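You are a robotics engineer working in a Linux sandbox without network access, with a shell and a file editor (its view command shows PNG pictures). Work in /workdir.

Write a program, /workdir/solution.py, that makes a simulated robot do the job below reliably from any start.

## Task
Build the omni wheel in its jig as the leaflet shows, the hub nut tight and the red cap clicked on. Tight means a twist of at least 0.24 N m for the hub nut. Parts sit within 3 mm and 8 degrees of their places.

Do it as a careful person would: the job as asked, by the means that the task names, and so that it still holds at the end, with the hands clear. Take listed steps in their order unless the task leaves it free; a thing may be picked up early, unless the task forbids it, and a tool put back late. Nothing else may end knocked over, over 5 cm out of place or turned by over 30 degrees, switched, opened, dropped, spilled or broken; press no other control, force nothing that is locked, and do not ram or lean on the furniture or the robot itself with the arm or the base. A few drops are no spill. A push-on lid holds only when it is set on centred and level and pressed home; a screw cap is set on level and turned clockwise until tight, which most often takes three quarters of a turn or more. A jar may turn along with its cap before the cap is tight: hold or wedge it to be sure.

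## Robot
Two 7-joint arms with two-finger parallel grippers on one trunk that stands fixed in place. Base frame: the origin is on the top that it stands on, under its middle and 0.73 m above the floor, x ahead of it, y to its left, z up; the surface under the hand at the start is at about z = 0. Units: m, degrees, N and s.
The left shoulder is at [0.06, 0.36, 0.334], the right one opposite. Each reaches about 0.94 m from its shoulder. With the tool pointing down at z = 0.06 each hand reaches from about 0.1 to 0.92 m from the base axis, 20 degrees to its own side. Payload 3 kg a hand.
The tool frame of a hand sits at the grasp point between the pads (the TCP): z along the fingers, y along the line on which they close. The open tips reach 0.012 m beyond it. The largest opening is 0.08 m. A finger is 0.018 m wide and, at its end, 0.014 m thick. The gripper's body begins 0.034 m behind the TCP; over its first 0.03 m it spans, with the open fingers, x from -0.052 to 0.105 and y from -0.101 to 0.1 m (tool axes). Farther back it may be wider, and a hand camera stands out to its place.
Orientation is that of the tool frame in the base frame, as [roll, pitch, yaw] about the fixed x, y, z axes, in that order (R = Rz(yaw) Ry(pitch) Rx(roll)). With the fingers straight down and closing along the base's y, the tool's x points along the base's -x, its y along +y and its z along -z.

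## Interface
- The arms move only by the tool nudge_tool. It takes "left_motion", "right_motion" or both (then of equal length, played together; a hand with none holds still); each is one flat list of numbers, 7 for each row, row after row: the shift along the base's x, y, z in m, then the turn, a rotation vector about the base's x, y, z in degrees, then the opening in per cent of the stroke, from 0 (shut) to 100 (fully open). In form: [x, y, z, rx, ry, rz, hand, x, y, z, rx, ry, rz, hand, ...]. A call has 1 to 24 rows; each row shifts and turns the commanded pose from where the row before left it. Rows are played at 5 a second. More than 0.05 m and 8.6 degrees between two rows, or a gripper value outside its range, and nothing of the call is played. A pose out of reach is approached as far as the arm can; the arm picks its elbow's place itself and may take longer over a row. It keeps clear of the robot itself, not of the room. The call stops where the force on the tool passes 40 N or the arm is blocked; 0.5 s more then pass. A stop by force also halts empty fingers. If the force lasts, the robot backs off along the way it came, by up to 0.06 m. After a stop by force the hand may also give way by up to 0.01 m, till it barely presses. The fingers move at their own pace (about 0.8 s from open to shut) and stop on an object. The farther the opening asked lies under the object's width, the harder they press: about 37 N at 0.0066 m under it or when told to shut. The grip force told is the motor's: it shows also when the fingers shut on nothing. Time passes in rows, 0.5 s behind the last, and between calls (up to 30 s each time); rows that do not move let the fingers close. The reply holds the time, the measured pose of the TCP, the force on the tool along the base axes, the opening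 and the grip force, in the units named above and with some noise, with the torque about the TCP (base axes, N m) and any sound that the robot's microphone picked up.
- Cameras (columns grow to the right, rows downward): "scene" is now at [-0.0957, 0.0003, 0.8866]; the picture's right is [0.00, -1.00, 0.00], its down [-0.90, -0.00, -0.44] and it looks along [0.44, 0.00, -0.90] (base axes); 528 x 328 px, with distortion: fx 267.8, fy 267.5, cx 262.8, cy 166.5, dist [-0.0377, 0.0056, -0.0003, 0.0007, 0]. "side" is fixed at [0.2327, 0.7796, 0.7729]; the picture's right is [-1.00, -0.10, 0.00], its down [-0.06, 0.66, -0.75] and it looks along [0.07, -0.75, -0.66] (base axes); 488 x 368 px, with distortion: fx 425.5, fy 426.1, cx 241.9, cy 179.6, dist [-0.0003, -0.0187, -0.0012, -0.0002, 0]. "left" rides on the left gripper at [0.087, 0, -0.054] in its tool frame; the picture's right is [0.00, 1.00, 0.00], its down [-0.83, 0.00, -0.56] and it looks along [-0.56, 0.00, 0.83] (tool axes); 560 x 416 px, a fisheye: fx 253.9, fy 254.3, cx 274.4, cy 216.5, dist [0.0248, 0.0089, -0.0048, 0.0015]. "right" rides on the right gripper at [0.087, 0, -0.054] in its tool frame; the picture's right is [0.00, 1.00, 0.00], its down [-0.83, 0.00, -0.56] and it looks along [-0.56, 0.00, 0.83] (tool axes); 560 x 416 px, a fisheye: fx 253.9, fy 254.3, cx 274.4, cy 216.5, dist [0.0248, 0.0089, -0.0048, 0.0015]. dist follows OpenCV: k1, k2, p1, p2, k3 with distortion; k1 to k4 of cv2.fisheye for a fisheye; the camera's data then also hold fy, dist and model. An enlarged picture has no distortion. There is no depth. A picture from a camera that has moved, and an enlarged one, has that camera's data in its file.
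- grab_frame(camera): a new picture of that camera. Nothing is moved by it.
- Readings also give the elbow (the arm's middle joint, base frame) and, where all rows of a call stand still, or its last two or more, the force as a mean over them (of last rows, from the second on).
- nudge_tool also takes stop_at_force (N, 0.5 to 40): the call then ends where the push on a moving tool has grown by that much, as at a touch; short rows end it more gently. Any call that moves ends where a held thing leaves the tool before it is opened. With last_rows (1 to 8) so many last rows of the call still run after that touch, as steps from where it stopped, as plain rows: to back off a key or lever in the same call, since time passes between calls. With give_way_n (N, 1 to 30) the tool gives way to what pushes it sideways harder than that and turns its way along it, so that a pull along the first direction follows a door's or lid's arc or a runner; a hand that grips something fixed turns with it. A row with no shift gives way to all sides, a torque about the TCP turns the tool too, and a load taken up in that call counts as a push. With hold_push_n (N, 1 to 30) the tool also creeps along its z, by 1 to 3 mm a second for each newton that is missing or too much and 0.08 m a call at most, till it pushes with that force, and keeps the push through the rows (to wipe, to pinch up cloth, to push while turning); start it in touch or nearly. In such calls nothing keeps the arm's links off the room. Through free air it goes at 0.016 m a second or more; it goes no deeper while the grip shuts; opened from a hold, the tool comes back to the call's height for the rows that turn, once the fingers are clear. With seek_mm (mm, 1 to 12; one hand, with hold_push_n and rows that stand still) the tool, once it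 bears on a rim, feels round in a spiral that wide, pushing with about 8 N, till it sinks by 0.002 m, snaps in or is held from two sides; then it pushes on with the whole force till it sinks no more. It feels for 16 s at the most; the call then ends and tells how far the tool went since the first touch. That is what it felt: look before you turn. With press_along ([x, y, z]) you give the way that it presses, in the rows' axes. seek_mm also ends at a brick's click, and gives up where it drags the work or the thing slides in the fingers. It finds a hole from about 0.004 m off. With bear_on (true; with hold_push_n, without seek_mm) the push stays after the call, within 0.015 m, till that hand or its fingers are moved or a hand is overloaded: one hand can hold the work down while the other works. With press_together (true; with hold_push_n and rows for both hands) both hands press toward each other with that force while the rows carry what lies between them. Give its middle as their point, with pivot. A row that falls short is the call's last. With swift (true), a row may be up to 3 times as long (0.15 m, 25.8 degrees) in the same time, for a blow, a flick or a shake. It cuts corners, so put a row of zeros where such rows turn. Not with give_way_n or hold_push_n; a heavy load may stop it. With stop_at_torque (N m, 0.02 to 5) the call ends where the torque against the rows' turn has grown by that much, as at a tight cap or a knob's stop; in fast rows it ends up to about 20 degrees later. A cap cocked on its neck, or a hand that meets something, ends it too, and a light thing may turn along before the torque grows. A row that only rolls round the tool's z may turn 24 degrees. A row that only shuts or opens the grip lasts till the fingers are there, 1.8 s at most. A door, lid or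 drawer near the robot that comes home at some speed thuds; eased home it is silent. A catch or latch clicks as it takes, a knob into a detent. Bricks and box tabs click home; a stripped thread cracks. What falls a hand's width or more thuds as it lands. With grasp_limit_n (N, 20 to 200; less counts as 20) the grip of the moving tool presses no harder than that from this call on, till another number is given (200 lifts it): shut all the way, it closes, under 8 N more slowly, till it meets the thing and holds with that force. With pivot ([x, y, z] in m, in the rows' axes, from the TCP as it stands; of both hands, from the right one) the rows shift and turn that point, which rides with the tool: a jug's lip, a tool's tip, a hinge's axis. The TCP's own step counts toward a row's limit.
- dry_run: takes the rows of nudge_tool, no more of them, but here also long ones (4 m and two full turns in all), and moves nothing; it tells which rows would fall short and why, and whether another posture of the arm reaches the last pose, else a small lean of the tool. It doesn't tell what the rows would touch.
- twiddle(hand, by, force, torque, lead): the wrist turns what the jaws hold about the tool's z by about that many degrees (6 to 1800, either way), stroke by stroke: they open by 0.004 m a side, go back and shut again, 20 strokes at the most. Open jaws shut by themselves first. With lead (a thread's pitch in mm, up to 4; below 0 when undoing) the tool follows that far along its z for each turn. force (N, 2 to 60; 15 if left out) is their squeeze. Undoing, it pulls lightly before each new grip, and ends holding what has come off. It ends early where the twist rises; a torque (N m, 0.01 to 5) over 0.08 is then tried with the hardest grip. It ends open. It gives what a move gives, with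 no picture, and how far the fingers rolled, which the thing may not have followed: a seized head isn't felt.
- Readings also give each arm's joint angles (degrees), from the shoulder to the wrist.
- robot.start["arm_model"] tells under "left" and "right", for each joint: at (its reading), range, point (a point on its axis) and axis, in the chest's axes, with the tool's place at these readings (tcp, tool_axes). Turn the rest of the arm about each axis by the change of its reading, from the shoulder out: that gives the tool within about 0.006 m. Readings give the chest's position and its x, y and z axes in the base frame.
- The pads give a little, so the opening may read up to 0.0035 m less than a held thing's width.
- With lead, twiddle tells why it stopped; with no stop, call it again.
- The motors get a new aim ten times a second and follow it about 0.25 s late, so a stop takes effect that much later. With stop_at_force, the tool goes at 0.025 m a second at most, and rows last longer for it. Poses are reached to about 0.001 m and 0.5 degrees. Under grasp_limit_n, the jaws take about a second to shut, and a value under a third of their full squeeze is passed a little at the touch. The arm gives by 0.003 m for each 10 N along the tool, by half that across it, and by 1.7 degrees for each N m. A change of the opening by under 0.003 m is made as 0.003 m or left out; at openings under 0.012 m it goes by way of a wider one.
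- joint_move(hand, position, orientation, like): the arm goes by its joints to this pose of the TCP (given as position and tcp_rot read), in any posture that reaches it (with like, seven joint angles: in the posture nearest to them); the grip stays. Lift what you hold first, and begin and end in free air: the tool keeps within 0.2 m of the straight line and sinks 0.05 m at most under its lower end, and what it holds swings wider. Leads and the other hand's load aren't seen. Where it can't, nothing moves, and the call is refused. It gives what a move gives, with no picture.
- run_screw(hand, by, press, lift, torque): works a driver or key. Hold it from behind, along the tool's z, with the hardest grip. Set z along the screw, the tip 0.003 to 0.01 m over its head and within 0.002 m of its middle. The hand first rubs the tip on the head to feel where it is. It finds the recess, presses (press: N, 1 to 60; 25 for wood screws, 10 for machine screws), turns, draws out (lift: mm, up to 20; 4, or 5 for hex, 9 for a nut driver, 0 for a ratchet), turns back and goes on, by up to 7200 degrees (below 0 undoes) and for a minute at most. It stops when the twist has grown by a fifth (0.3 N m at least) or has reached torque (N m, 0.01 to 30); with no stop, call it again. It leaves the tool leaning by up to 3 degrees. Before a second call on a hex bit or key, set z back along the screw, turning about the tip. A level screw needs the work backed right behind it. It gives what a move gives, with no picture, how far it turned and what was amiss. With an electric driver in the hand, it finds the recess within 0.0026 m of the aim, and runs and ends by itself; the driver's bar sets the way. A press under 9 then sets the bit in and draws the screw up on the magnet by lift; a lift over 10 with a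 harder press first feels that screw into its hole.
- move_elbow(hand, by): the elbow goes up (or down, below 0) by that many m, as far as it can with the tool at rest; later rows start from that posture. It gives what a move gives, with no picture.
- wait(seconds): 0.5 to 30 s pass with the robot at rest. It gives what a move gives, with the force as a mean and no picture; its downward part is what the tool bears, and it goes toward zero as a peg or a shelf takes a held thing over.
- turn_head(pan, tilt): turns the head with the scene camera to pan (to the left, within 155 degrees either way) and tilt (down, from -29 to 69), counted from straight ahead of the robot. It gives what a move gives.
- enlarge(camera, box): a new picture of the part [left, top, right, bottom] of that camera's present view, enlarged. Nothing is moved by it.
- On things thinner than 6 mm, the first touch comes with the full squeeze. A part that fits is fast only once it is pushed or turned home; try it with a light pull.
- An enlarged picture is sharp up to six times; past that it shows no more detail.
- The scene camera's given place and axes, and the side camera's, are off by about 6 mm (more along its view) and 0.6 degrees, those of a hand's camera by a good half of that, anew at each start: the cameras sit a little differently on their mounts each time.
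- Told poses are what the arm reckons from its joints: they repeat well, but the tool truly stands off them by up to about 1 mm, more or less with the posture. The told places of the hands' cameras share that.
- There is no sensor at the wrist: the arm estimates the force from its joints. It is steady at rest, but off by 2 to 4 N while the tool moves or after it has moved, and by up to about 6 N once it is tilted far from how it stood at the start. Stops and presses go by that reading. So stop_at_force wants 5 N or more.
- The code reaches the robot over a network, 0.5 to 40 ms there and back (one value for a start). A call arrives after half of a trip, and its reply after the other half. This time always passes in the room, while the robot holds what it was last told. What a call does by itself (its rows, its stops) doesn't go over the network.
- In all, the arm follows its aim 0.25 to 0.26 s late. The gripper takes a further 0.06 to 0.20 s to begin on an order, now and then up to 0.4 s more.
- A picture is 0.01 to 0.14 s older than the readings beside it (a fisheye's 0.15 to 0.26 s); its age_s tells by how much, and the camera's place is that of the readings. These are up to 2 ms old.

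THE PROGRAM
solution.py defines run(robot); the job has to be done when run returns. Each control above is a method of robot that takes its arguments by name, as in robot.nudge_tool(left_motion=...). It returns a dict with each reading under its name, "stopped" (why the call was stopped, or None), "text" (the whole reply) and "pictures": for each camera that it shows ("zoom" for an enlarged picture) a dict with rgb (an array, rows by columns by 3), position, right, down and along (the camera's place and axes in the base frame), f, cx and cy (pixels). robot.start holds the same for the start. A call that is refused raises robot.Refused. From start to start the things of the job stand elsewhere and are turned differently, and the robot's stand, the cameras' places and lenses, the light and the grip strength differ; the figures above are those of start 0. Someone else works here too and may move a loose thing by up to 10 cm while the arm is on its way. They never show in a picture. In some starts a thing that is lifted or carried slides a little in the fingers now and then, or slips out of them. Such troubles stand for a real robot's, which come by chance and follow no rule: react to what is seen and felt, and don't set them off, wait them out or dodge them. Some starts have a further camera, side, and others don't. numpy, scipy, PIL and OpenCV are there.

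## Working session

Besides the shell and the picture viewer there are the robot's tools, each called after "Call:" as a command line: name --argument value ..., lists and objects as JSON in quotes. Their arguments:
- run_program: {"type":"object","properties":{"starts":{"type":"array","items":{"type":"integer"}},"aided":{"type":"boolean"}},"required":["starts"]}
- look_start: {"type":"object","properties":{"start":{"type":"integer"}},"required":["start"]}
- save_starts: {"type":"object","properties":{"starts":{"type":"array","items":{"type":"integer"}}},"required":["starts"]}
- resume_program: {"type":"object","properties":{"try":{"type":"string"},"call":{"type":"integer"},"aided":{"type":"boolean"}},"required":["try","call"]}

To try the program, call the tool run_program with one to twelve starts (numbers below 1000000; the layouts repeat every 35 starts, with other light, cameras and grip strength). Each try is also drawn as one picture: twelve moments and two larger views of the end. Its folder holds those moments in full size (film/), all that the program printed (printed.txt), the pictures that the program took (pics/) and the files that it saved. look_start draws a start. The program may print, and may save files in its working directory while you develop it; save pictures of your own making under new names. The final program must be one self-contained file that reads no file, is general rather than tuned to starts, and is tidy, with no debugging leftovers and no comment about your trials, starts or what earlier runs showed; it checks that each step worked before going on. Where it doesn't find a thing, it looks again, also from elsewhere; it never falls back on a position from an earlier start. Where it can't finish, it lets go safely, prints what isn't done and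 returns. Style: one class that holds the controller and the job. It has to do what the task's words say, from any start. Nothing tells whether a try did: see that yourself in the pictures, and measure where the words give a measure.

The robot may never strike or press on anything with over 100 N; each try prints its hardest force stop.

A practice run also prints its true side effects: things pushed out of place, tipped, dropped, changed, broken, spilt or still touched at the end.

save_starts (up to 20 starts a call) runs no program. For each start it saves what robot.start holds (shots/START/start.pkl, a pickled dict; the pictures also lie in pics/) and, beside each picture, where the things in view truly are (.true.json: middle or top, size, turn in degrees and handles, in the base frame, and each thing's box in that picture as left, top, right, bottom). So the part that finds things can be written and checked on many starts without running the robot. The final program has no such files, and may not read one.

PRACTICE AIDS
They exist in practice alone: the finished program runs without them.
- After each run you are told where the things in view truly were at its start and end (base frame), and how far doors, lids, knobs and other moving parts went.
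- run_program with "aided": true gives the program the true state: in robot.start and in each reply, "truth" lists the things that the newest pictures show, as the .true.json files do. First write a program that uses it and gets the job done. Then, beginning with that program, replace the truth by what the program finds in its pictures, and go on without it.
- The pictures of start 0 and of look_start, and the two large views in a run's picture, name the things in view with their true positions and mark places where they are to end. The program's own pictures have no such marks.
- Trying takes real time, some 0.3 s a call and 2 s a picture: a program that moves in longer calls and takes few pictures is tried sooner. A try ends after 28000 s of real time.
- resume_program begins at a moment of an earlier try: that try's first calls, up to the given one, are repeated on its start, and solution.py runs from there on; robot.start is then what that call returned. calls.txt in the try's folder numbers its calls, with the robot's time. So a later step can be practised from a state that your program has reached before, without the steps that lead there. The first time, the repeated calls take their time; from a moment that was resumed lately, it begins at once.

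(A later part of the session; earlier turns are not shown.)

```bash
cd /workdir && cat src/a_geom.py src/b_shapes.py
```

```text
"""Builds the omni wheel of the leaflet in its jig.

Lengths are in metres and angles in degrees, except that shapes are drawn in millimetres.
A pose is a 4 x 4 matrix; a twist is a shift and a rotation vector (in radians) in one array.
"""
import itertools
from contextlib import suppress
from types import SimpleNamespace as Record

import cv2
import numpy as np
from scipy.optimize import least_squares
from scipy.sparse.csgraph import dijkstra
from scipy.spatial.transform import Rotation

MM = 0.001
DEG = np.pi / 180


# ------------------------------------------------------------------ poses

def spin(axis, degrees):
    """Rotation matrices about the x (0), y (1) or z (2) axis."""
    angle = np.radians(np.asarray(degrees, float))
    i, j = (axis + 1) % 3, (axis + 2) % 3
    out = np.zeros(angle.shape + (3, 3))
    out[..., axis, axis] = 1
    out[..., i, i] = out[..., j, j] = np.cos(angle)
    out[..., j, i] = np.sin(angle)
    out[..., i, j] = -np.sin(angle)
    return out


def pose(x=0.0, y=0.0, z=0.0, yaw=0.0, pitch=0.0, roll=0.0):
    return frame((x, y, z), spin(2, yaw) @ spin(1, pitch) @ spin(0, roll))


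def frame(origin, axes):
    out = np.eye(4)
    out[:3, :3], out[:3, 3] = axes, origin
    return out


def inverse(T):
    return frame(-T[:3, :3].T @ T[:3, 3], T[:3, :3].T)


def carry(T, points):
    return np.asarray(points) @ T[:3, :3].T + T[:3, 3]


def twisted(T, twist):
    """The pose T after a twist in its own axes."""
    return T @ frame(twist[:3], Rotation.from_rotvec(twist[3:]).as_matrix())


def twist_between(A, B):
    step = inverse(A) @ B
    return np.r_[step[:3, 3], Rotation.from_matrix(step[:3, :3]).as_rotvec()]


def raised(T, height):
    return pose(z=height) @ T


def yaw_of(T):
    return np.degrees(np.arctan2(T[1, 0], T[0, 0]))


def tilt_of(T):
    return np.degrees(np.arccos(np.clip(T[2, 2], -1, 1)))


def apart(A, B):
    """The distance between two poses as seen from above."""
    return np.hypot(*(A[:2, 3] - B[:2, 3]))


def spread(x=0.0, y=0.0, z=0.0, roll=0.0, pitch=0.0, yaw=0.0):
    """A size for each part of a twist, from millimetres and degrees."""
    return np.array([x * MM, y * MM, z * MM, roll * DEG, pitch * DEG, yaw * DEG])


def unit(vectors):
    return vectors / (np.linalg.norm(vectors, axis=-1, keepdims=True) + 1e-12)


# ------------------------------------------------------------------ shapes, in millimetres

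def line(a, b, pitch=2.0):
    """Edge samples: rows of a point and the edge's direction there."""
    a, b = np.array(a, float), np.array(b, float)
    count = max(2, int(np.linalg.norm(b - a) / pitch))
    points = a + (np.arange(count)[:, None] + 1) / (count + 1) * (b - a)
    return np.hstack([points, np.tile(unit(b - a), (count, 1))])


def arc(radius, z, pitch=2.0, first=0, last=360, x=0, y=0):
    count = max(8, int(radius * (last - first) * DEG / pitch))
    angle = np.radians(first + (np.arange(count) + 0.5) / count * (last - first))
    c, s = np.cos(angle), np.sin(angle)
    return np.stack([x + radius * c, y + radius * s, z + 0 * c, -s, c, 0 * c], 1)


def moved(edges, T):
    return np.hstack([carry(T, edges[:, :3] * MM) / MM, edges[:, 3:] @ T[:3, :3].T])


def fourfold(*edges):
    return np.vstack([moved(np.vstack(edges), pose(yaw=90 * k)) for k in range(4)])


def square(half, z, pitch=2.0):
    return fourfold(line((half, -half, z), (half, half, z), pitch))


def contour(heights, radii, eye):
    """The two sides of a round body about z, as the eye sees them."""
    radii = radii + 0 * heights
    slope = np.gradient(radii, heights)
    cosine = (radii + slope * (eye[2] - heights)) / max(np.hypot(eye[0], eye[1]), 1e-6)
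    sides = []
    for sign in (1, -1):
        angle = np.arctan2(eye[1], eye[0]) + sign * np.arccos(np.clip(cosine, -1, 1))
        points = np.stack([radii * np.cos(angle), radii * np.sin(angle), heights], 1)
        sides.append(np.hstack([points, unit(np.gradient(points, axis=0))])[np.abs(cosine) < 1])
    return np.vstack(sides)


def outside(*excess):
    """The signed distance from a body, given by how far a point lies beyond each of its bounds."""
    return np.sqrt(sum(np.maximum(e, 0) ** 2 for e in excess)) + np.minimum(np.max(excess, 0), 0)


def block(P, x, y, low, high):
    return outside(np.abs(P[..., 0]) - x, np.abs(P[..., 1]) - y, np.maximum(low - P[..., 2], P[..., 2] - high))


def drum(P, radius, low, high):
    return outside(np.hypot(P[..., 0], P[..., 1]) - radius, np.maximum(low - P[..., 2], P[..., 2] - high))


def make_shape(edges, solid, rounds=(), period=90, front=None):
    """A rigid body: its sharp edges, its signed distance, its round sides (heights, radii, pose),
    the turn about z after which it looks the same (0 for a round one) and the side to see it from."""
    edges = np.vstack(edges)
    points = edges[:, :3] * MM
    middle = (points.min(0) + points.max(0)) / 2
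    return Record(edges=edges, points=points, rounds=rounds, period=period, front=front, middle=middle,
                  radius=np.linalg.norm(points - middle, axis=1).max(),
                  distance=lambda P: solid(P / MM) * MM)


def joined(members, period):
    """One shape made of shapes at poses."""
    inward = [(shape, inverse(place)) for shape, place in members]
    return make_shape([moved(shape.edges, place) for shape, place in members],
                      lambda P: np.min([shape.distance(carry(T, P * MM)) for shape, T in inward], 0) / MM,
                      [(heights, radii, place @ T) for shape, place in members for heights, radii, T in shape.rounds],
                      period)


def hidden_by(shape, points, eye):
    """Which of the points the body hides from the eye."""
    ray, gone = unit(eye - points), np.full(len(points), 0.8 * MM)
    hidden, going = np.zeros(len(points), bool), np.arange(len(points))
    end = np.minimum(np.linalg.norm(eye - points, axis=1), ((shape.middle - points) * ray).sum(1) + shape.radius)
    while len(going):
        gap = shape.distance(points[going] + gone[going, None] * ray[going])
        hidden[going] = gap < -0.08 * MM
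        gone[going] += np.maximum(gap, 0.03 * shape.radius)
        going = going[~hidden[going] & (gone[going] < end[going])]
    return hidden


def outline(shape, eye, most=None):
    """The points and directions of the body's edges that the eye sees."""
    edges = np.vstack([shape.edges] + [moved(contour(heights, radii, carry(inverse(T), eye) / MM), T)
                                       for heights, radii, T in shape.rounds])
    edges = edges[::len(edges) // most + 1] if most else edges
    edges = edges[~hidden_by(shape, edges[:, :3] * MM, eye)]
    return edges[:, :3] * MM, edges[:, 3:]


def jig_shape():
    screws = fourfold(arc(3.8, 16.2, x=59.7, y=59.7))
    return make_shape([square(70, 15, 4), square(70, 0, 8), square(18.7, 15), screws],
                      lambda P: np.maximum(block(P, 70, 70, 0, 15), -block(P, 18.7, 18.7, 8, 20)))


def hub_shape():
    """A square foot, a square post and a threaded stud."""
    edges = [square(17.65, 9.3), square(18, 1), square(7.7, 79.7, 1), arc(4.15, 92.4, 1),
             fourfold(line((7.8, 7.8, 10), (7.8, 7.8, 79)))]
    return make_shape(
        edges, lambda P: np.min([block(P, 17.6, 17.6, 0, 9.3), block(P, 7.65, 7.65, 0, 79.7), drum(P, 4.15, 0, 92.4)], 0),
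        [(np.arange(82, 91.0), 4.9, pose())])


def plate_shape(hole_turn, is_cover):
    """A disc with four bays and a square hole: a carrier has slots for the axles, a cover has a boss."""
    thick, top = (10.5, 20.5) if is_cover else (15.5, 15.5)
    edges = [moved(square(8.33, top, 1.5), pose(yaw=hole_turn))]
    for z, pitch in ((thick, 2.0), (0.1, 4.0)):
        edges.append(fourfold(line((29.05, -20, z), (29.05, 20, z), pitch), arc(53, z, pitch, 23, 67),
                              *[line((29, y, z), (49, y, z), pitch) for y in (-20, 20)]))
    if is_cover:
        edges += [arc(15.9, top), arc(15.9, thick)]
    else:
        for y in (-1, 1):
            edges.append(fourfold(line((39.2, 25.3 * y, top), (44.8, 25.3 * y, top), 1.5),
                                  *[line((x, 20 * y, top), (x, 25.3 * y, top), 1.5) for x in (39.2, 44.8)]))
    hole_axes = spin(2, hole_turn)

    def solid(P):
        far, near = np.abs(P[..., :2]).max(-1), np.abs(P[..., :2]).min(-1)
        body = np.maximum(drum(P, 53, 0, thick), -outside(29 - far, near - 20))
        body = np.minimum(body, drum(P, 15.9, 0, top))
        return np.maximum(body, -block(P @ hole_axes, 8.4, 8.4, -50, 50))

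    return make_shape(edges, solid)


def roller_shape():
    """A barrel on an axle along y; its origin is its middle."""
    lying = pose(roll=-90)
    along = np.linspace(-18, 18, 25)

    def girth(y):
        return 12 - 3.5 * (y / 19.3) ** 2

    def solid(P):
        r, y = np.hypot(P[..., 0], P[..., 2]), np.abs(P[..., 1])
        return np.minimum(outside(r + 0.1 - girth(np.minimum(y, 19.3)), y - 19.2), outside(r - 2.4, y - 24.1))

    ends = [moved(arc(r, sign * y, 1.5), lying) for r, y in ((8.45, 19.2), (2.5, 24.1)) for sign in (1, -1)]
    axle = [(sign * np.arange(20.5, 24), 2.5, lying) for sign in (1, -1)]
    return make_shape(ends, solid, [(along, girth(along), lying)] + axle, period=180)


def nut_shape():
    """A knurled nut with a knob for the cap."""
    return make_shape([arc(17.4, 13), arc(17.7, 0.2), arc(7, 21, 1.5), arc(8, 20, 1.5)],
                      lambda P: np.minimum(drum(P, 17.4, 0, 13), drum(P, 8, 0, 20)),
                      [(np.arange(1, 13.0, 2), 17.8, pose()), (np.arange(14, 20.0, 1.5), 8.0, pose())], period=0)


def cap_shape():
    return make_shape([arc(12.45, 14.1, 1.5), arc(13, 0, 1.5)], lambda P: drum(P, 12.45, 0, 14.1),
                      [(np.arange(1.5, 13.0, 1.5), 13.0, pose())], period=0)


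def rack_shape():
    """The rollers' holder: two pairs of rails along x on a board."""
    rails = [(sign * near, sign * (near + 5)) for near in (13, 58) for sign in (1, -1)]
    edges = [line((-99.5, y, 22), (99.5, y, 22), 5) for rail in rails for y in rail]
    edges += [line((x, a, 22), (x, b, 22), 1.0) for a, b in rails for x in (-99.5, 99.5)]
    edges += [line((x, -58, 3), (x, 58, 3), 2) for x in (-99.5, 99.5)]

    def solid(P):
        folded = np.stack([P[..., 0], np.abs(np.abs(P[..., 1]) - 38) - 22.5, P[..., 2]], -1)
        return np.minimum(block(folded, 99.4, 2.4, 0, 21.9), block(P, 99.4, 65, 0, 2.9))

    return make_shape(edges, solid, period=180)


def leaflet_shape():
    """A board that leans back on its stand and faces -y, with the lines of its print."""
    face = spin(0, 60)

    def on_face(*corners):
        corners = [face @ (x, y, 0) + (0, -96.5, 1) for x, y in corners]
        return [line(a, b, 6) for a, b in zip(corners, corners[1:])]

    edges = on_face((-209, 0), (209, 0), (209, 304), (-209, 304), (-209, 0))
    for x in np.linspace(-200.5, 200.5, 5):
        edges += on_face((x, 10), (x, 274))
    for y in np.linspace(10, 274, 4):
        edges += on_face((-200, y), (200, y))
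    edges += on_face((116, 13), (184, 13), (184, 83), (116, 83), (116, 13))
    edges += on_face((-168, 263), (-106, 242), (-131, 199), (-196, 218), (-168, 263))
    return make_shape(edges, lambda P: np.maximum(block(P, 210, 96.5, 0, 265), (P + (0, 96.5, 0)) @ face[:, 2]),
                      period=360, front=np.array([0, -1, 0]))


def fingers_shape(gap):
    """The two fingers in the tool's frame, as something that blocks the view."""
    half = gap / 2 / MM

    def solid(P):
        y = np.abs(P[..., 1]) - half
        return outside(np.abs(P[..., 0]) - 10, np.maximum(-y, y - 17 + 0.25 * P[..., 2]), np.abs(P[..., 2] + 14) - 26)

    return make_shape([square(half + 25, z, 20) for z in (12, -40)], solid)
```

```bash
cd /workdir && cat src/c_vision.py src/d_arm.py src/e_parts.py
```

```text
# ------------------------------------------------------------------ pictures

def told_camera(data):
    axes = Rotation.from_matrix(np.stack([data[k] for k in ("right", "down", "along")], 1))
    return frame(data["position"], axes.as_matrix())


def make_view(lens, camera):
    """A camera at a pose; the lens is the data that comes with its pictures."""
    return Record(lens=lens, camera=camera, size=np.array(lens["rgb"].shape[1::-1]))


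def make_picture(lens, camera, grain=None):
    """A view with its picture. Its maps tell for eight directions how clearly an edge runs that way."""
    picture = make_view(lens, camera)
    picture.smooth = cv2.GaussianBlur(lens["rgb"].astype(np.float32), (0, 0), 0.9)
    steps = np.linalg.norm(picture.smooth[::3, 2:] - picture.smooth[::3, :-2], axis=2)
    picture.grain = grain or max(float(np.median(np.append(steps[steps > 0], 0))) / 2, 0.3)
    gx, gy = (cv2.Sobel(picture.smooth, cv2.CV_32F, *order, scale=0.125) for order in ((1, 0), (0, 1)))
    xx, yy, xy = ((a * b).sum(2) for a, b in ((gx, gx), (gy, gy), (gx, gy)))
    angle, grid = np.arctan2(2 * xy, xx - yy) / 2, np.indices(xx.shape, np.float32)[::-1]
    crest = np.all([xx + yy >= cv2.remap(xx + yy, *(grid + [sign * np.cos(angle), sign * np.sin(angle)]), cv2.INTER_LINEAR)
                    for sign in (1, -1)], 0)
    xx, yy, xy = (cv2.GaussianBlur(one, (0, 0), 1.0) for one in (xx, yy, xy))
    scale = crest / (xx + yy + (2 * picture.grain) ** 2)
    picture.maps = [(255 * np.clip(((yy - xx) * np.cos(a) + 2 * xy * np.sin(a)) * scale, 0, 1) ** 2).astype(np.uint8)
                    for a in np.arange(8) * np.pi / 4]
    return picture


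def widened(maps, radius):
    brush = cv2.getStructuringElement(cv2.MORPH_ELLIPSE, (2 * int(radius) + 1,) * 2)
    return [cv2.dilate(one, brush) for one in maps]


def map_for(runs):
    """The edge map that each direction in a picture belongs to."""
    return np.rint(np.arctan2(-runs[:, 1], runs[:, 0]) * 8 / np.pi).astype(int) % 8


def project(view, points):
    local = carry(inverse(view.camera), points)
    x, y, z = local[..., 0], local[..., 1], local[..., 2]
    model, k = view.lens.get("model"), view.lens.get("dist")
    if model == "fisheye":
        r = np.hypot(x, y) + 1e-12
        t = np.arctan2(r, z)
        scale = t * (1 + t**2 * (k[0] + t**2 * (k[1] + t**2 * (k[2] + t**2 * k[3])))) / r
        x, y, seen = x * scale, y * scale, t < 1.08
    else:
        seen = z > 0.3 * np.hypot(x, y)
        x, y = x / np.where(seen, z, 1), y / np.where(seen, z, 1)
        if model == "radial":
            r2 = x * x + y * y
            scale = 1 + r2 * (k[0] + r2 * (k[1] + r2 * k[4]))
            x, y = (x * scale + 2 * k[2] * x * y + k[3] * (r2 + 2 * x * x),
                    y * scale + 2 * k[3] * x * y + k[2] * (r2 + 2 * y * y))
    f = view.lens["f"]
    pixels = np.stack([f * x + view.lens["cx"], view.lens.get("fy", f) * y + view.lens["cy"]], -1)
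    return np.where(seen[..., None], pixels, -1e4)


def shows(view, pixels, border=3):
    return ((pixels > border) & (pixels < view.size - 1 - border)).all(-1)


def sample(picture, pixels):
    """The colours at a two-dimensional array of pixels."""
    return cv2.remap(picture.smooth, pixels.astype(np.float32), None, cv2.INTER_CUBIC,
                     borderMode=cv2.BORDER_REPLICATE)


def edges_in(picture, shape, place, others=()):
    """The shape's visible edges in the picture: their pixels and directions, how they move with a
    twist of the shape, and the share of them that the other things leave to be seen."""
    eye = picture.camera[:3, 3]
    local, along = outline(shape, carry(inverse(place), eye))
    points = carry(place, local)
    pixels = project(picture, points)
    keep = shows(picture, pixels)
    for other, its_place in others:
        keep &= ~hidden_by(other, carry(inverse(its_place), points), carry(inverse(its_place), eye))
    local, along, points, pixels = local[keep], along[keep], points[keep], pixels[keep]
    flow = np.stack([project(picture, points + 1e-5 * axis) - pixels for axis in place[:3, :3].T], -1) / 1e-5
    tangent = unit(np.einsum("nij,nj->ni", flow, along))
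    motion = np.concatenate([flow, np.cross(local[:, None], flow)], 2)
    return pixels, tangent, motion, keep.sum() / max(len(keep), 1)


def colour_steps(picture, pixels, normal, reach):
    """The colour steps along each normal, shading apart: offsets, and strengths from 0 (no step) to 1."""
    offsets = np.arange(-reach - 1.5, reach + 1.6, 0.5)
    tangent = np.stack([normal[:, 1], -normal[:, 0]], 1)
    across = pixels[:, None] + offsets[:, None] * normal[:, None]
    profile = sum(sample(picture, across + k * tangent[:, None]) for k in (-3, -1.5, 0, 1.5, 3)) / 5
    rise = profile[:, 2:] - profile[:, :-2]
    slope = np.linalg.norm(rise - np.median(rise, axis=1, keepdims=True), axis=-1)
    before, here, after = slope[:, :-2], slope[:, 1:-1], slope[:, 2:]
    peak = (here > before) & (here >= after) & shows(picture, across[:, 2:-2])
    fine = np.where(peak, 0.25 * (after - before) / np.maximum(2 * here - before - after, 1e-6), 0)
    return offsets[2:-2] + fine, peak * here**2 / (here**2 + (3 * picture.grain) ** 2)


def search(picture, shape, place, span, others):
    """The best pose on a grid of twists within the span, from coarse to fine."""
    pixels, tangent, motion, _ = edges_in(picture, shape, place, others)
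    free = np.flatnonzero(span)
    if len(pixels) < 10 or not len(free):
        return place
    sway = np.sqrt((motion[..., free] ** 2).sum(1).mean(0)) * span[free]
    pitch = max(2.0, (np.prod(2 * np.maximum(sway, 2)) / 12000) ** (1 / len(free)))
    counts = np.ceil(sway / pitch).astype(int)
    grid = np.stack(np.meshgrid(*[np.linspace(-s, s, 2 * n + 1) for s, n in zip(span[free], counts)]), -1)
    grid = grid.reshape(-1, len(free))
    u, v = (np.clip(np.rint(pixels[:, k] + grid @ motion[:, k, free].T), 0, picture.size[k] - 1).astype(int)
            for k in (0, 1))
    window = np.s_[v.min():v.max() + 1, u.min():u.max() + 1]
    maps = np.array([cv2.GaussianBlur(one, (0, 0), pitch / 2)
                     for one in widened([one[window] for one in picture.maps], pitch / 2)])
    twist = np.zeros(6)
    twist[free] = grid[maps[map_for(tangent), v - v.min(), u - u.min()].sum(1).argmax()]
    place = twisted(place, twist)
    return search(picture, shape, place, span * 0.4, others) if sway.max() > 15 else place


def fit(picture, shape, prior, span, sigma=None, others=()):
    """Searches the span round the prior pose, then refines by robust least squares; sigma tells
    how far the pose may leave the prior. The score is the share of the visible edges that the
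    picture bears out."""
    place = search(picture, shape, prior, span, others)
    firmness = 1 / np.maximum(span if sigma is None else sigma, 1e-6) ** 2
    for widths in ((2.5, 2.0, 1.5), (1.3, 1.0, 0.8, 0.8)):
        pixels, tangent, motion, cover = edges_in(picture, shape, place, others)
        if len(pixels) < 10:
            return Record(pose=prior, information=np.zeros((6, 6)), score=0.0, cover=0.0)
        normal = np.stack([-tangent[:, 1], tangent[:, 0]], 1)
        jacobian = np.einsum("ni,nij->nj", normal, motion)
        offsets, strength = colour_steps(picture, pixels, normal, 3 * np.ceil(widths[0]))
        twist, rows = np.zeros(6), np.arange(len(pixels))
        for width in widths:
            weight = strength * np.exp(-0.5 * ((offsets - (jacobian @ twist)[:, None]) / width) ** 2)
            best = weight.argmax(1)
            weighted = jacobian.T * weight[rows, best] / 4
            information = weighted @ jacobian
            twist = np.linalg.solve(information + np.diag(firmness),
                                    weighted @ offsets[rows, best] + firmness * twist_between(place, prior))
        place = twisted(place, twist)
    return Record(pose=place, information=information, score=weight[rows, best].mean(), cover=cover)


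def colour_at(picture, shape, place):
    """The name of the colour that the picture shows within the shape, judged against the table's."""
    inner = shape.middle + (shape.points - shape.middle) * (0.7, 0.7, 1)
    own = np.median(sample(picture, project(picture, carry(place, inner))[None])[0], 0)
    red, green, blue = np.log((own.clip(0) + 4) / (picture.usual + 4))
    hues = {"black" if green < -0.5 else "grey": (0, 0), "blue": (-0.25, 0.4), "yellow": (0.1, -0.4), "red": (0.7, 0)}
    return min(hues, key=lambda name: np.hypot(hues[name][0] - red + green, hues[name][1] - blue + green))


def make_plan(pictures, low, high, pitch):
    """One picture of the table between two corners, as if taken straight down from the same place."""
    eye = pictures[0].camera[:3, 3]
    x, y = np.meshgrid(np.arange(low[0], high[0], pitch), np.arange(high[1], low[1], -pitch))
    ground = np.stack([x, y, 0 * x], -1)
    total, weights = np.zeros(ground.shape, np.float32), np.zeros(x.shape, np.float32)
    for picture in pictures:
        pixels = project(picture, ground).astype(np.float32)
        weight = np.clip(np.minimum(pixels, picture.size - 1 - pixels).min(-1), 0, 20).astype(np.float32)
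        total += weight[..., None] * cv2.remap(picture.lens["rgb"], pixels, None, cv2.INTER_LINEAR)
        weights += weight
    lens = {"rgb": total / np.maximum(weights, 1e-6)[..., None], "f": eye[2] / pitch,
            "cx": (eye[0] - low[0]) / pitch, "cy": (high[1] - eye[1]) / pitch}
    plan = make_picture(lens, frame(eye, spin(0, 180)), float(np.median([picture.grain for picture in pictures])))
    plan.open = cv2.erode((weights > 0).astype(np.uint8), np.ones((9, 9), np.uint8))
    plan.maps, plan.usual = [one * plan.open for one in plan.maps], np.median(plan.smooth[plan.open > 0], 0)
    return plan


def rule_out(plan, points):
    """Marks what the hull of these points hides as no place to look for things."""
    points = points[points[:, 2] < 0.85 * plan.camera[2, 3]]
    pixels = project(plan, points)
    pixels = pixels[pixels[:, 0] > -1e4]
    if len(pixels) > 2:
        cv2.fillConvexPoly(plan.open, cv2.convexHull(pixels.astype(np.int32)), 0)


def hunt(plan, shape, rest, low, high, count):
    """The likeliest poses of a shape in a plan view, between two corners; rest is its pose
    before it is turned about z and shifted."""
    eye, pitch = plan.camera[:3, 3], plan.camera[2, 3] / plan.lens["f"]
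    slack = np.clip(shape.radius / 20, 1.6 * pitch, 8 * MM)
    maps = np.array(widened(plan.maps, round(slack / pitch) + 1), np.int16)
    maps -= np.roll(maps, 4, axis=0) // 2
    sweep = np.linalg.norm((shape.points @ rest[:3, :3].T)[:, :2], axis=1).max()
    period = shape.period if abs(rest[2, 2]) > 0.99 else 360
    yaws = np.linspace(0, period, int(period * DEG * sweep / (2 * slack)) + 1, endpoint=False)
    xs, ys = (np.arange(a, b, 1.5 * slack) for a, b in zip(low, high))
    fewest = 0.4 * min(160, len(shape.edges))
    scores = np.zeros((len(yaws), len(ys), len(xs)), np.float32)
    blocks = [np.array_split(np.arange(len(v)), int(np.ptp(v) / (0.35 * eye[2])) + 1) for v in (ys, xs)]
    for (k, yaw), rows, columns in itertools.product(enumerate(yaws), *blocks):
        turned, middle = pose(yaw=yaw) @ rest, np.array([xs[columns].mean(), ys[rows].mean(), 0])
        own_eye = carry(inverse(turned), eye - middle)
        if shape.front is not None and shape.front @ unit(own_eye) < 0.05:
            continue
        points, along = outline(shape, own_eye, 160)
        points, along = carry(turned, points), along @ turned[:3, :3].T
        ways = map_for(project(plan, middle + points + MM * along) - project(plan, middle + points))
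        zoom = plan.lens["f"] / np.maximum(eye[2] - points[:, 2:], 0.05)
        u = np.rint(plan.lens["cx"] + zoom * (xs[columns] + points[:, :1] - eye[0])).astype(int)
        v = np.rint(plan.lens["cy"] - zoom * (ys[rows] + points[:, 1:2] - eye[1])).astype(int)
        u, v = np.clip(u, 0, plan.size[0] - 1), np.clip(v, 0, plan.size[1] - 1)
        total = sum(maps[way][np.ix_(b, a)].astype(np.float32) for way, a, b in zip(ways, u, v))
        scores[k, rows[0]:rows[-1] + 1, columns[0]:columns[-1] + 1] = total / max(len(ways), fewest) / 255
    spots = project(plan, np.stack(np.broadcast_arrays(xs, ys[:, None], rest[2, 3] + shape.middle[2]), -1))
    best = scores.max(0) * cv2.remap(plan.open, spots.astype(np.float32), None, cv2.INTER_NEAREST)
    span, found = np.array([2 * slack, 2 * slack, 0, 0, 0, 2 * slack / sweep * (period > 0)]), []
    while len(found) < count and best.max() > 0.1:
        row, column = np.unravel_index(best.argmax(), best.shape)
        place = pose(xs[column], ys[row], 0, yaws[scores[:, row, column].argmax()])
        seen = fit(plan, joined([(shape, rest)], period), place, span)
        found.append(Record(pose=seen.pose @ rest, score=(seen.score * seen.cover + best[row, column]) / 2))
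        best[np.hypot(xs - xs[column], ys[:, None] - ys[row]) < min(shape.radius, 0.03)] = 0
    return sorted(found, key=lambda seen: -seen.score)


def box_round(view, points, margin):
    """The part of a camera's view that shows these points with a margin, or None."""
    corners = np.array(list(itertools.product((-margin, margin), repeat=3)))
    pixels = project(view, (points[:, None] + corners).reshape(-1, 3))
    pixels = pixels[pixels[:, 0] > -1e4]
    if not len(pixels):
        return None
    low, high = np.clip(pixels.min(0), 0, view.size), np.clip(pixels.max(0), 0, view.size)
    return np.r_[low, high].astype(int) if (high - low).min() > 12 else None


def tiles_of(box, count):
    """Overlapping boxes that cover a box, count of them along each side."""
    size = (box[2:] - box[:2]) / count
    for corner in itertools.product(range(count), repeat=2):
        low = box[:2] + size * corner
        yield np.r_[np.maximum(low - 0.06 * size, box[:2]), np.minimum(low + 1.06 * size, box[2:])].astype(int)


def solve_mount(sightings, guess):
    """How a hand's camera is twisted on its mount and where the jig lies on the table, from
    sightings of the jig: the camera's told pose, the jig's pose in it, and the information.
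    Also tells how many of the sightings agree with that."""
    weights = [np.linalg.cholesky(np.linalg.inv(np.linalg.inv(information + np.eye(6))
                                                + np.diag(spread(0.2, 0.2, 0.2, 0.05, 0.05, 0.05) ** 2))).T
               for _, _, information in sightings]

    def errors(p):
        jig = pose(p[6], p[7], 0, p[8])
        return np.concatenate([p[:6] / spread(3, 3, 6, 0.4, 0.4, 0.4)] + [
            weight @ twist_between(twisted(camera, p[:6]) @ seen, jig)
            for weight, (camera, seen, _) in zip(weights, sightings)])

    p = least_squares(errors, np.r_[np.zeros(6), guess[:2, 3], yaw_of(guess)], x_scale="jac", loss="soft_l1").x
    print("   chi", np.abs(errors(p)[6:]).reshape(-1, 6).max(1).round(1), file=open("log.txt", "a"))  #DBG
    return p[:6], pose(p[6], p[7], 0, p[8]), (np.abs(errors(p)[6:]).reshape(-1, 6).max(1) < 5).sum()
# ------------------------------------------------------------------ the arms

MIRROR = {"left": np.array([1, -1, 1.0]), "right": np.ones(3)}
SHOULDER = np.array([0.06, -0.36, 0.334])
UPPER_ARM = np.array([0.0825, 0, 0.316])
FOREARM = np.array([-0.0825, 0, 0.384])
WRIST = np.array([-0.088, 0, 0.207])
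LOWEST = np.array([-164, -99, -164, 6, -164, -33, -209.0])
HIGHEST = np.array([164, 99, 164, 174, 164, 179, 119.0])
PARKED = np.array([0, -45, 0, 125, 0, 100, 0.0])
DOWN = pose(pitch=180)

# Balls that fill each link, as x, y, z and radius from the joint before it.
UPPER_BALLS = np.array([(0, -0.07, 0, 0.06), (0, 0, 0, 0.06), (0, 0.07, 0, 0.06),
                        (0, 0, 0.07, 0.058), (0, 0, 0.14, 0.058), (0, 0, 0.21, 0.058)])
FOREARM_BALLS = np.array([(0, -0.055, 0, 0.058), (0, 0, 0, 0.058), (0, 0.055, 0, 0.058),
                          (-0.0825, 0, 0.08, 0.058), (-0.0825, 0, 0.14, 0.058), (-0.0825, 0, 0.2, 0.06),
                          (-0.0825, 0, 0.27, 0.065), (-0.0825, 0, 0.33, 0.065)])
WRIST_BALLS = np.array([(0, -0.07, 0, 0.05), (0, 0, 0, 0.052), (0, 0.07, 0, 0.05),
                        (-0.088, 0, -0.035, 0.046), (-0.088, 0, 0.02, 0.048), (-0.088, 0, 0.075, 0.048)])
RADII = np.concatenate([UPPER_BALLS, FOREARM_BALLS, WRIST_BALLS])[:, 3]
UPPER, OUTER, FAR = slice(0, 6), slice(6, None), slice(13, None)


def forward(hand, joints):
    """The tool's poses and the centres of the arm's balls for postures."""
    q, mirror = np.moveaxis(np.asarray(joints, float), -1, 0), MIRROR[hand]
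    lifted = spin(2, q[0]) @ spin(1, q[1])
    upper = lifted @ spin(2, q[2])
    fore = upper @ spin(1, q[3])
    last = fore @ spin(2, q[4]) @ spin(1, q[5])
    elbow = SHOULDER + upper @ UPPER_ARM
    wrist = elbow + fore @ FOREARM
    tool = np.zeros(q[0].shape + (4, 4))
    tool[..., :3, :3] = last @ spin(2, q[6]) * mirror * mirror[:, None]
    tool[..., :3, 3], tool[..., 3, 3] = (wrist + last @ WRIST) * mirror, 1
    balls = [origin[..., None, :] + local[:, :3] @ np.swapaxes(axes, -1, -2) for origin, axes, local in
             ((SHOULDER, lifted, UPPER_BALLS), (elbow, fore, FOREARM_BALLS), (wrist, last, WRIST_BALLS))]
    return tool, np.concatenate(balls, -2) * mirror


def solve_arm(hand, tool, q7):
    """The four postures that reach a pose for each angle of the last joint (NaN where there is none)."""
    mirror = MIRROR[hand]
    last = tool[:3, :3] * mirror * mirror[:, None] @ spin(2, -q7)
    reach = tool[:3, 3] * mirror - last @ WRIST - SHOULDER
    a, b = np.linalg.norm(UPPER_ARM), np.linalg.norm(FOREARM)
    bend = np.arctan2(UPPER_ARM[0], UPPER_ARM[2]) - np.arctan2(FOREARM[0], FOREARM[2])
    found = []
    with np.errstate(invalid="ignore"):
        q4 = np.degrees(np.arccos(((reach**2).sum(1) - a * a - b * b) / (2 * a * b)) + bend)
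        in_fore, in_last = UPPER_ARM @ spin(1, q4) + FOREARM, np.einsum("nji,nj->ni", last, reach)
        for flip in (1, -1):
            x = flip * np.sqrt(in_fore[:, 0] ** 2 - in_last[:, 1] ** 2)
            q5 = np.degrees(np.arctan2(-in_last[:, 1] / in_fore[:, 0], x / in_fore[:, 0]))
            q6 = (np.degrees(np.arctan2(x, in_fore[:, 2]) - np.arctan2(in_last[:, 0], in_last[:, 2])) + 90) % 360 - 90
            upper = last @ spin(1, -q6) @ spin(2, -q5) @ spin(1, -q4)
            for lean in (1, -1):
                q1 = np.degrees(np.arctan2(lean * upper[:, 1, 2], lean * upper[:, 0, 2]))
                q2 = lean * np.degrees(np.arccos(upper[:, 2, 2]))
                q3 = np.degrees(np.arctan2(lean * upper[:, 2, 1], -lean * upper[:, 2, 0]))
                found.append(np.stack([q1, q2, q3, q4, q5, q6, q7], 1))
    return np.array(found)


def postures(hand, tool):
    """The postures within the joints' ranges that reach a pose, among them those with the elbow upright."""
    pitch = 3.0
    q7 = np.arange(LOWEST[6], HIGHEST[6], pitch)
    swept = solve_arm(hand, tool, q7)
    aside = np.sin(swept[::2, :, 1] * DEG) * np.sin(swept[::2, :, 2] * DEG)
    flip, k = np.nonzero(aside[:, :-1] * aside[:, 1:] < 0)
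    upright = solve_arm(hand, tool, q7[k] + pitch * aside[flip, k] / (aside[flip, k] - aside[flip, k + 1]))
    found = np.concatenate([swept, upright], 1).reshape(-1, 7)
    return found[((found > LOWEST) & (found < HIGHEST)).all(1)]


def hand_balls():
    """Balls that fill the hand and its camera, in the tool's frame."""
    palm = [(0, y, z, r) for z, r, half in ((-54, 21, 80), (-78, 26, 74)) for y in np.linspace(-half, half, 9)]
    box = [(-40, y, z, 13) for y in (-11, 11) for z in (-55, -72)]
    camera = [(x, y, z, 11) for x, z in ((80, -46), (95, -56), (93, -76), (76, -66)) for y in (-6, 6)]
    strut = [(60, 0, -88, 12), (40, 0, -105, 14)]
    return np.array(palm + box + camera + strut) * MM


def finger_balls(gap):
    finger = ((-3, 7, 5, 7), (3, 7, 5, 7), (0, 8, -5, 9), (0, 12, -16, 11), (0, 15, -27, 12))
    return np.array([(x, side * (gap / 2 / MM + y), z, r) for side in (1, -1) for x, y, z, r in finger]) * MM


def from_segment(points, a, b):
    a, b = np.array(a), np.array(b)
    share = np.clip((points - a) @ (b - a) / ((b - a) @ (b - a)), 0, 1)
    return np.linalg.norm(points - a - share[..., None] * (b - a), axis=-1)


def from_trunk(points):
    """The distance from the robot's fixed parts: the arms' feet and columns, and the mast."""
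    x, y, z = points[..., 0], np.abs(points[..., 1]), points[..., 2]
    return np.min([outside(np.hypot(x - np.clip(x, -0.05, 0.063), y - 0.354) - 0.1, z - 0.15),
                   outside(np.hypot(x - 0.06, y - 0.36) - 0.069, z - 0.334),
                   outside(np.hypot(x, y) - 0.052, z - 0.06),
                   outside(np.abs(x + 0.02) - 0.09, y - 0.03, np.abs(z - 0.1) - 0.025),
                   from_segment(points, (0, 0, 0.1), (-0.1, 0, 0.9)) - 0.022], 0)


def between_balls(centres, radii, other_centres, other_radii):
    gaps = np.linalg.norm(centres[..., :, None, :] - other_centres[..., None, :, :], axis=-1)
    return (gaps - radii[:, None] - other_radii).min((-1, -2))


def awkwardness(joints):
    """How poor postures are: near a joint's end, the elbow swung aside, or the wrist turned over."""
    room = np.minimum(joints - LOWEST, HIGHEST - joints)
    return ((np.maximum(0, 1 - room / [25, 15, 25, 9, 12, 12, 25]) ** 2).sum(-1) * 6
            + (joints[..., 2] / 50) ** 2 + np.abs(joints[..., 4]) / 60 + (joints[..., 0] / 110) ** 4)
# ------------------------------------------------------------------ the parts and how to hold them

HANDS = ("left", "right")
STROKE = 80 * MM
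HOVER = 60 * MM
RACK_SHIFT = 40 * MM
TABLE_LOW, TABLE_HIGH = np.array([-0.06, -0.62]), np.array([0.85, 0.7])
LEANS = (0, -20, 20, 32, 45, 56, 64)
TIGHT, TIGHT_ENOUGH = 0.45, 0.33  # N m: the twist to give the nut, and the least to make do with
METAL = ["grey", "black"]
NO_BELIEF = 0.3
ROLLERS = [f"roller {k + 1}" for k in range(8)]
SLOTS = [pose(x * MM, y * MM, 19.8 * MM) for y in (-38, 38) for x in (-78, -26, 26, 78)]


def make_grip(tips, width, opening, turn=0, lean=0, out=0):
    """A way to hold a part, with the fingertips at a height on it: the tool's pose in the
    part's frame, and the fingers' gap on the part and round it."""
    height = tips + 12 * np.cos(lean * DEG) + 9 * abs(np.sin(lean * DEG))
    return Record(pose=pose(yaw=turn) @ pose(out * MM, 0, height * MM) @ DOWN @ pose(pitch=lean),
                  width=width * MM, opening=opening * MM, cost=abs(lean) / 20)


def make_thing(name, shape, colours=(), least=0.55, **more):
    """Something on the table. Belief is the score of the sighting that its pose comes from; under
    least it is only a guess. Misses are places where it was looked for in vain."""
    return Record(name=name, shape=shape, colours=colours, least=least, belief=NO_BELIEF, misses=[], pose=None,
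                  slot=None, rests=[pose()], fixed=False, astray=False, **more)


def make_part(name, shape, colours, grips, movers, tops, hover, entry, let_go=0.0, least=0.58):
    """A part of the wheel. The grips are those to fit it with; the movers only fetch it from a tight
    corner; the tops are points to press it down by. Over its seat it is checked at the height hover,
    may first touch at entry, and is freed at let_go."""
    return make_thing(name, shape, colours, least, grips=grips, movers=movers, tops=np.array(tops) * MM,
                      hover=hover * MM, entry=entry * MM, let_go=let_go * MM)


def make_plate(colour, kind, height):
    """A carrier or a cover whose seat is at this height on the hub. The palm has to stay over the stud."""
    thick, tips, width, opening, least = (10.5, 11.5, 32, 52, 0.72) if kind == "cover" else (15.5, 3, 58, 74, 0.66)
    return make_part(f"{colour} {kind}", plate_shape(45 * (colour == "yellow"), kind == "cover"), [colour],
                     [make_grip(tips, width, opening)],
                     [make_grip(2, 41, 60, turn=45, lean=lean, out=48.8) for lean in LEANS],
                     list(itertools.product((-32, 32), (-32, 32), [thick])),
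                     hover=137 - height, entry=80 - height, let_go=max(0.0, 49.5 - tips - height), least=least)


def make_things():
    """All the things by name, in the order in which they are best told apart."""
    things = [make_thing("leaflet", leaflet_shape(), least=0.45), make_thing("jig", jig_shape()),
              make_thing("rack", rack_shape(), movers=[make_grip(8, 36, 48, out=x) for x in (-52, 0, 52)]),
              make_plate("blue", "cover", 25.5), make_plate("yellow", "cover", 61.5),
              make_plate("blue", "carrier", 10), make_plate("yellow", "carrier", 46),
              make_part("cap", cap_shape(), ["red"], [make_grip(3, 26, 46)],
                        [make_grip(2 + max(lean - 45, 0) / 3, 26, 44, lean=lean) for lean in LEANS],
                        [(0, 0, 14)], hover=40, entry=8),
              make_part("hub", hub_shape(), METAL, [make_grip(54, 16, 44, lean=lean) for lean in (0, -20, 20, 35)],
                        [make_grip(50, 16, 40, lean=lean) for lean in (-35, 35, 50, 65)],
                        [(0, 0, 92.4)], hover=35, entry=8),
              make_part("nut", nut_shape(), METAL, [make_grip(2, 35, 56)],
                        [make_grip(2, 35, 52, lean=lean) for lean in LEANS]
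                        + [make_grip(14, 16, 34, lean=lean) for lean in LEANS[-2:]], [(0, 0, 21)], hover=50, entry=10)]
    for name, slot in zip(ROLLERS, SLOTS):
        things.append(make_part(name, roller_shape(), ["black"], [make_grip(3.5, 38.6, 48, lean=lean) for lean in LEANS],
                                [make_grip(-6, 24, 36, turn=90, lean=lean) for lean in LEANS],
                                [(0, 0, 12)], hover=80, entry=12))
        things[-1].slot, things[-1].rests = slot, [pose(z=12 * MM)]
    things = {thing.name: thing for thing in things}
    things["hub"].rests.append(pose(x=-0.04, z=19.2 * MM, pitch=98.1))
    return things


def make_steps():
    """The leaflet's steps in order: the parts that may serve, the thing that takes them, and their seat on it."""
    steps = [("hub", ["hub"], "jig", pose(z=8 * MM))]
    for colour, turn, height in (("blue", 0, 10), ("yellow", 45, 46)):
        carrier, cover = colour + " carrier", colour + " cover"
        steps.append((carrier, [carrier], "hub", pose(z=height * MM, yaw=turn)))
        steps += [(f"roller {k + 1} of the {carrier}", ROLLERS, carrier, pose(yaw=90 * k) @ pose(42 * MM, 0, 12.5 * MM))
                  for k in range(4)]
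        steps.append((cover, [cover], carrier, pose(z=15.5 * MM)))
    steps += [("nut", ["nut"], "hub", pose(z=82 * MM)), ("cap", ["cap"], "nut", pose(z=13 * MM))]
    return [Record(title=title, parts=parts, base=base, seat=seat) for title, parts, base, seat in steps]


def likenesses(shape, place):
    """The poses in which a shape fills the same room."""
    return [place @ pose(yaw=yaw) for yaw in range(0, 360, shape.period or 15)]


def nearest_likeness(shape, place, other):
    if not shape.period:
        return place @ pose(yaw=yaw_of(inverse(place) @ other))
    return min(likenesses(shape, place), key=lambda T: np.linalg.norm(twist_between(T, other)[3:]))


def cheapest(ways):
    return min(filter(None, ways), key=lambda way: way.cost, default=None)


def least_cost(ways):
    return cheapest(ways).cost if any(ways) else 30


def is_within(A, B, limits):
    return (np.abs(twist_between(A, B)) <= limits).all()
```

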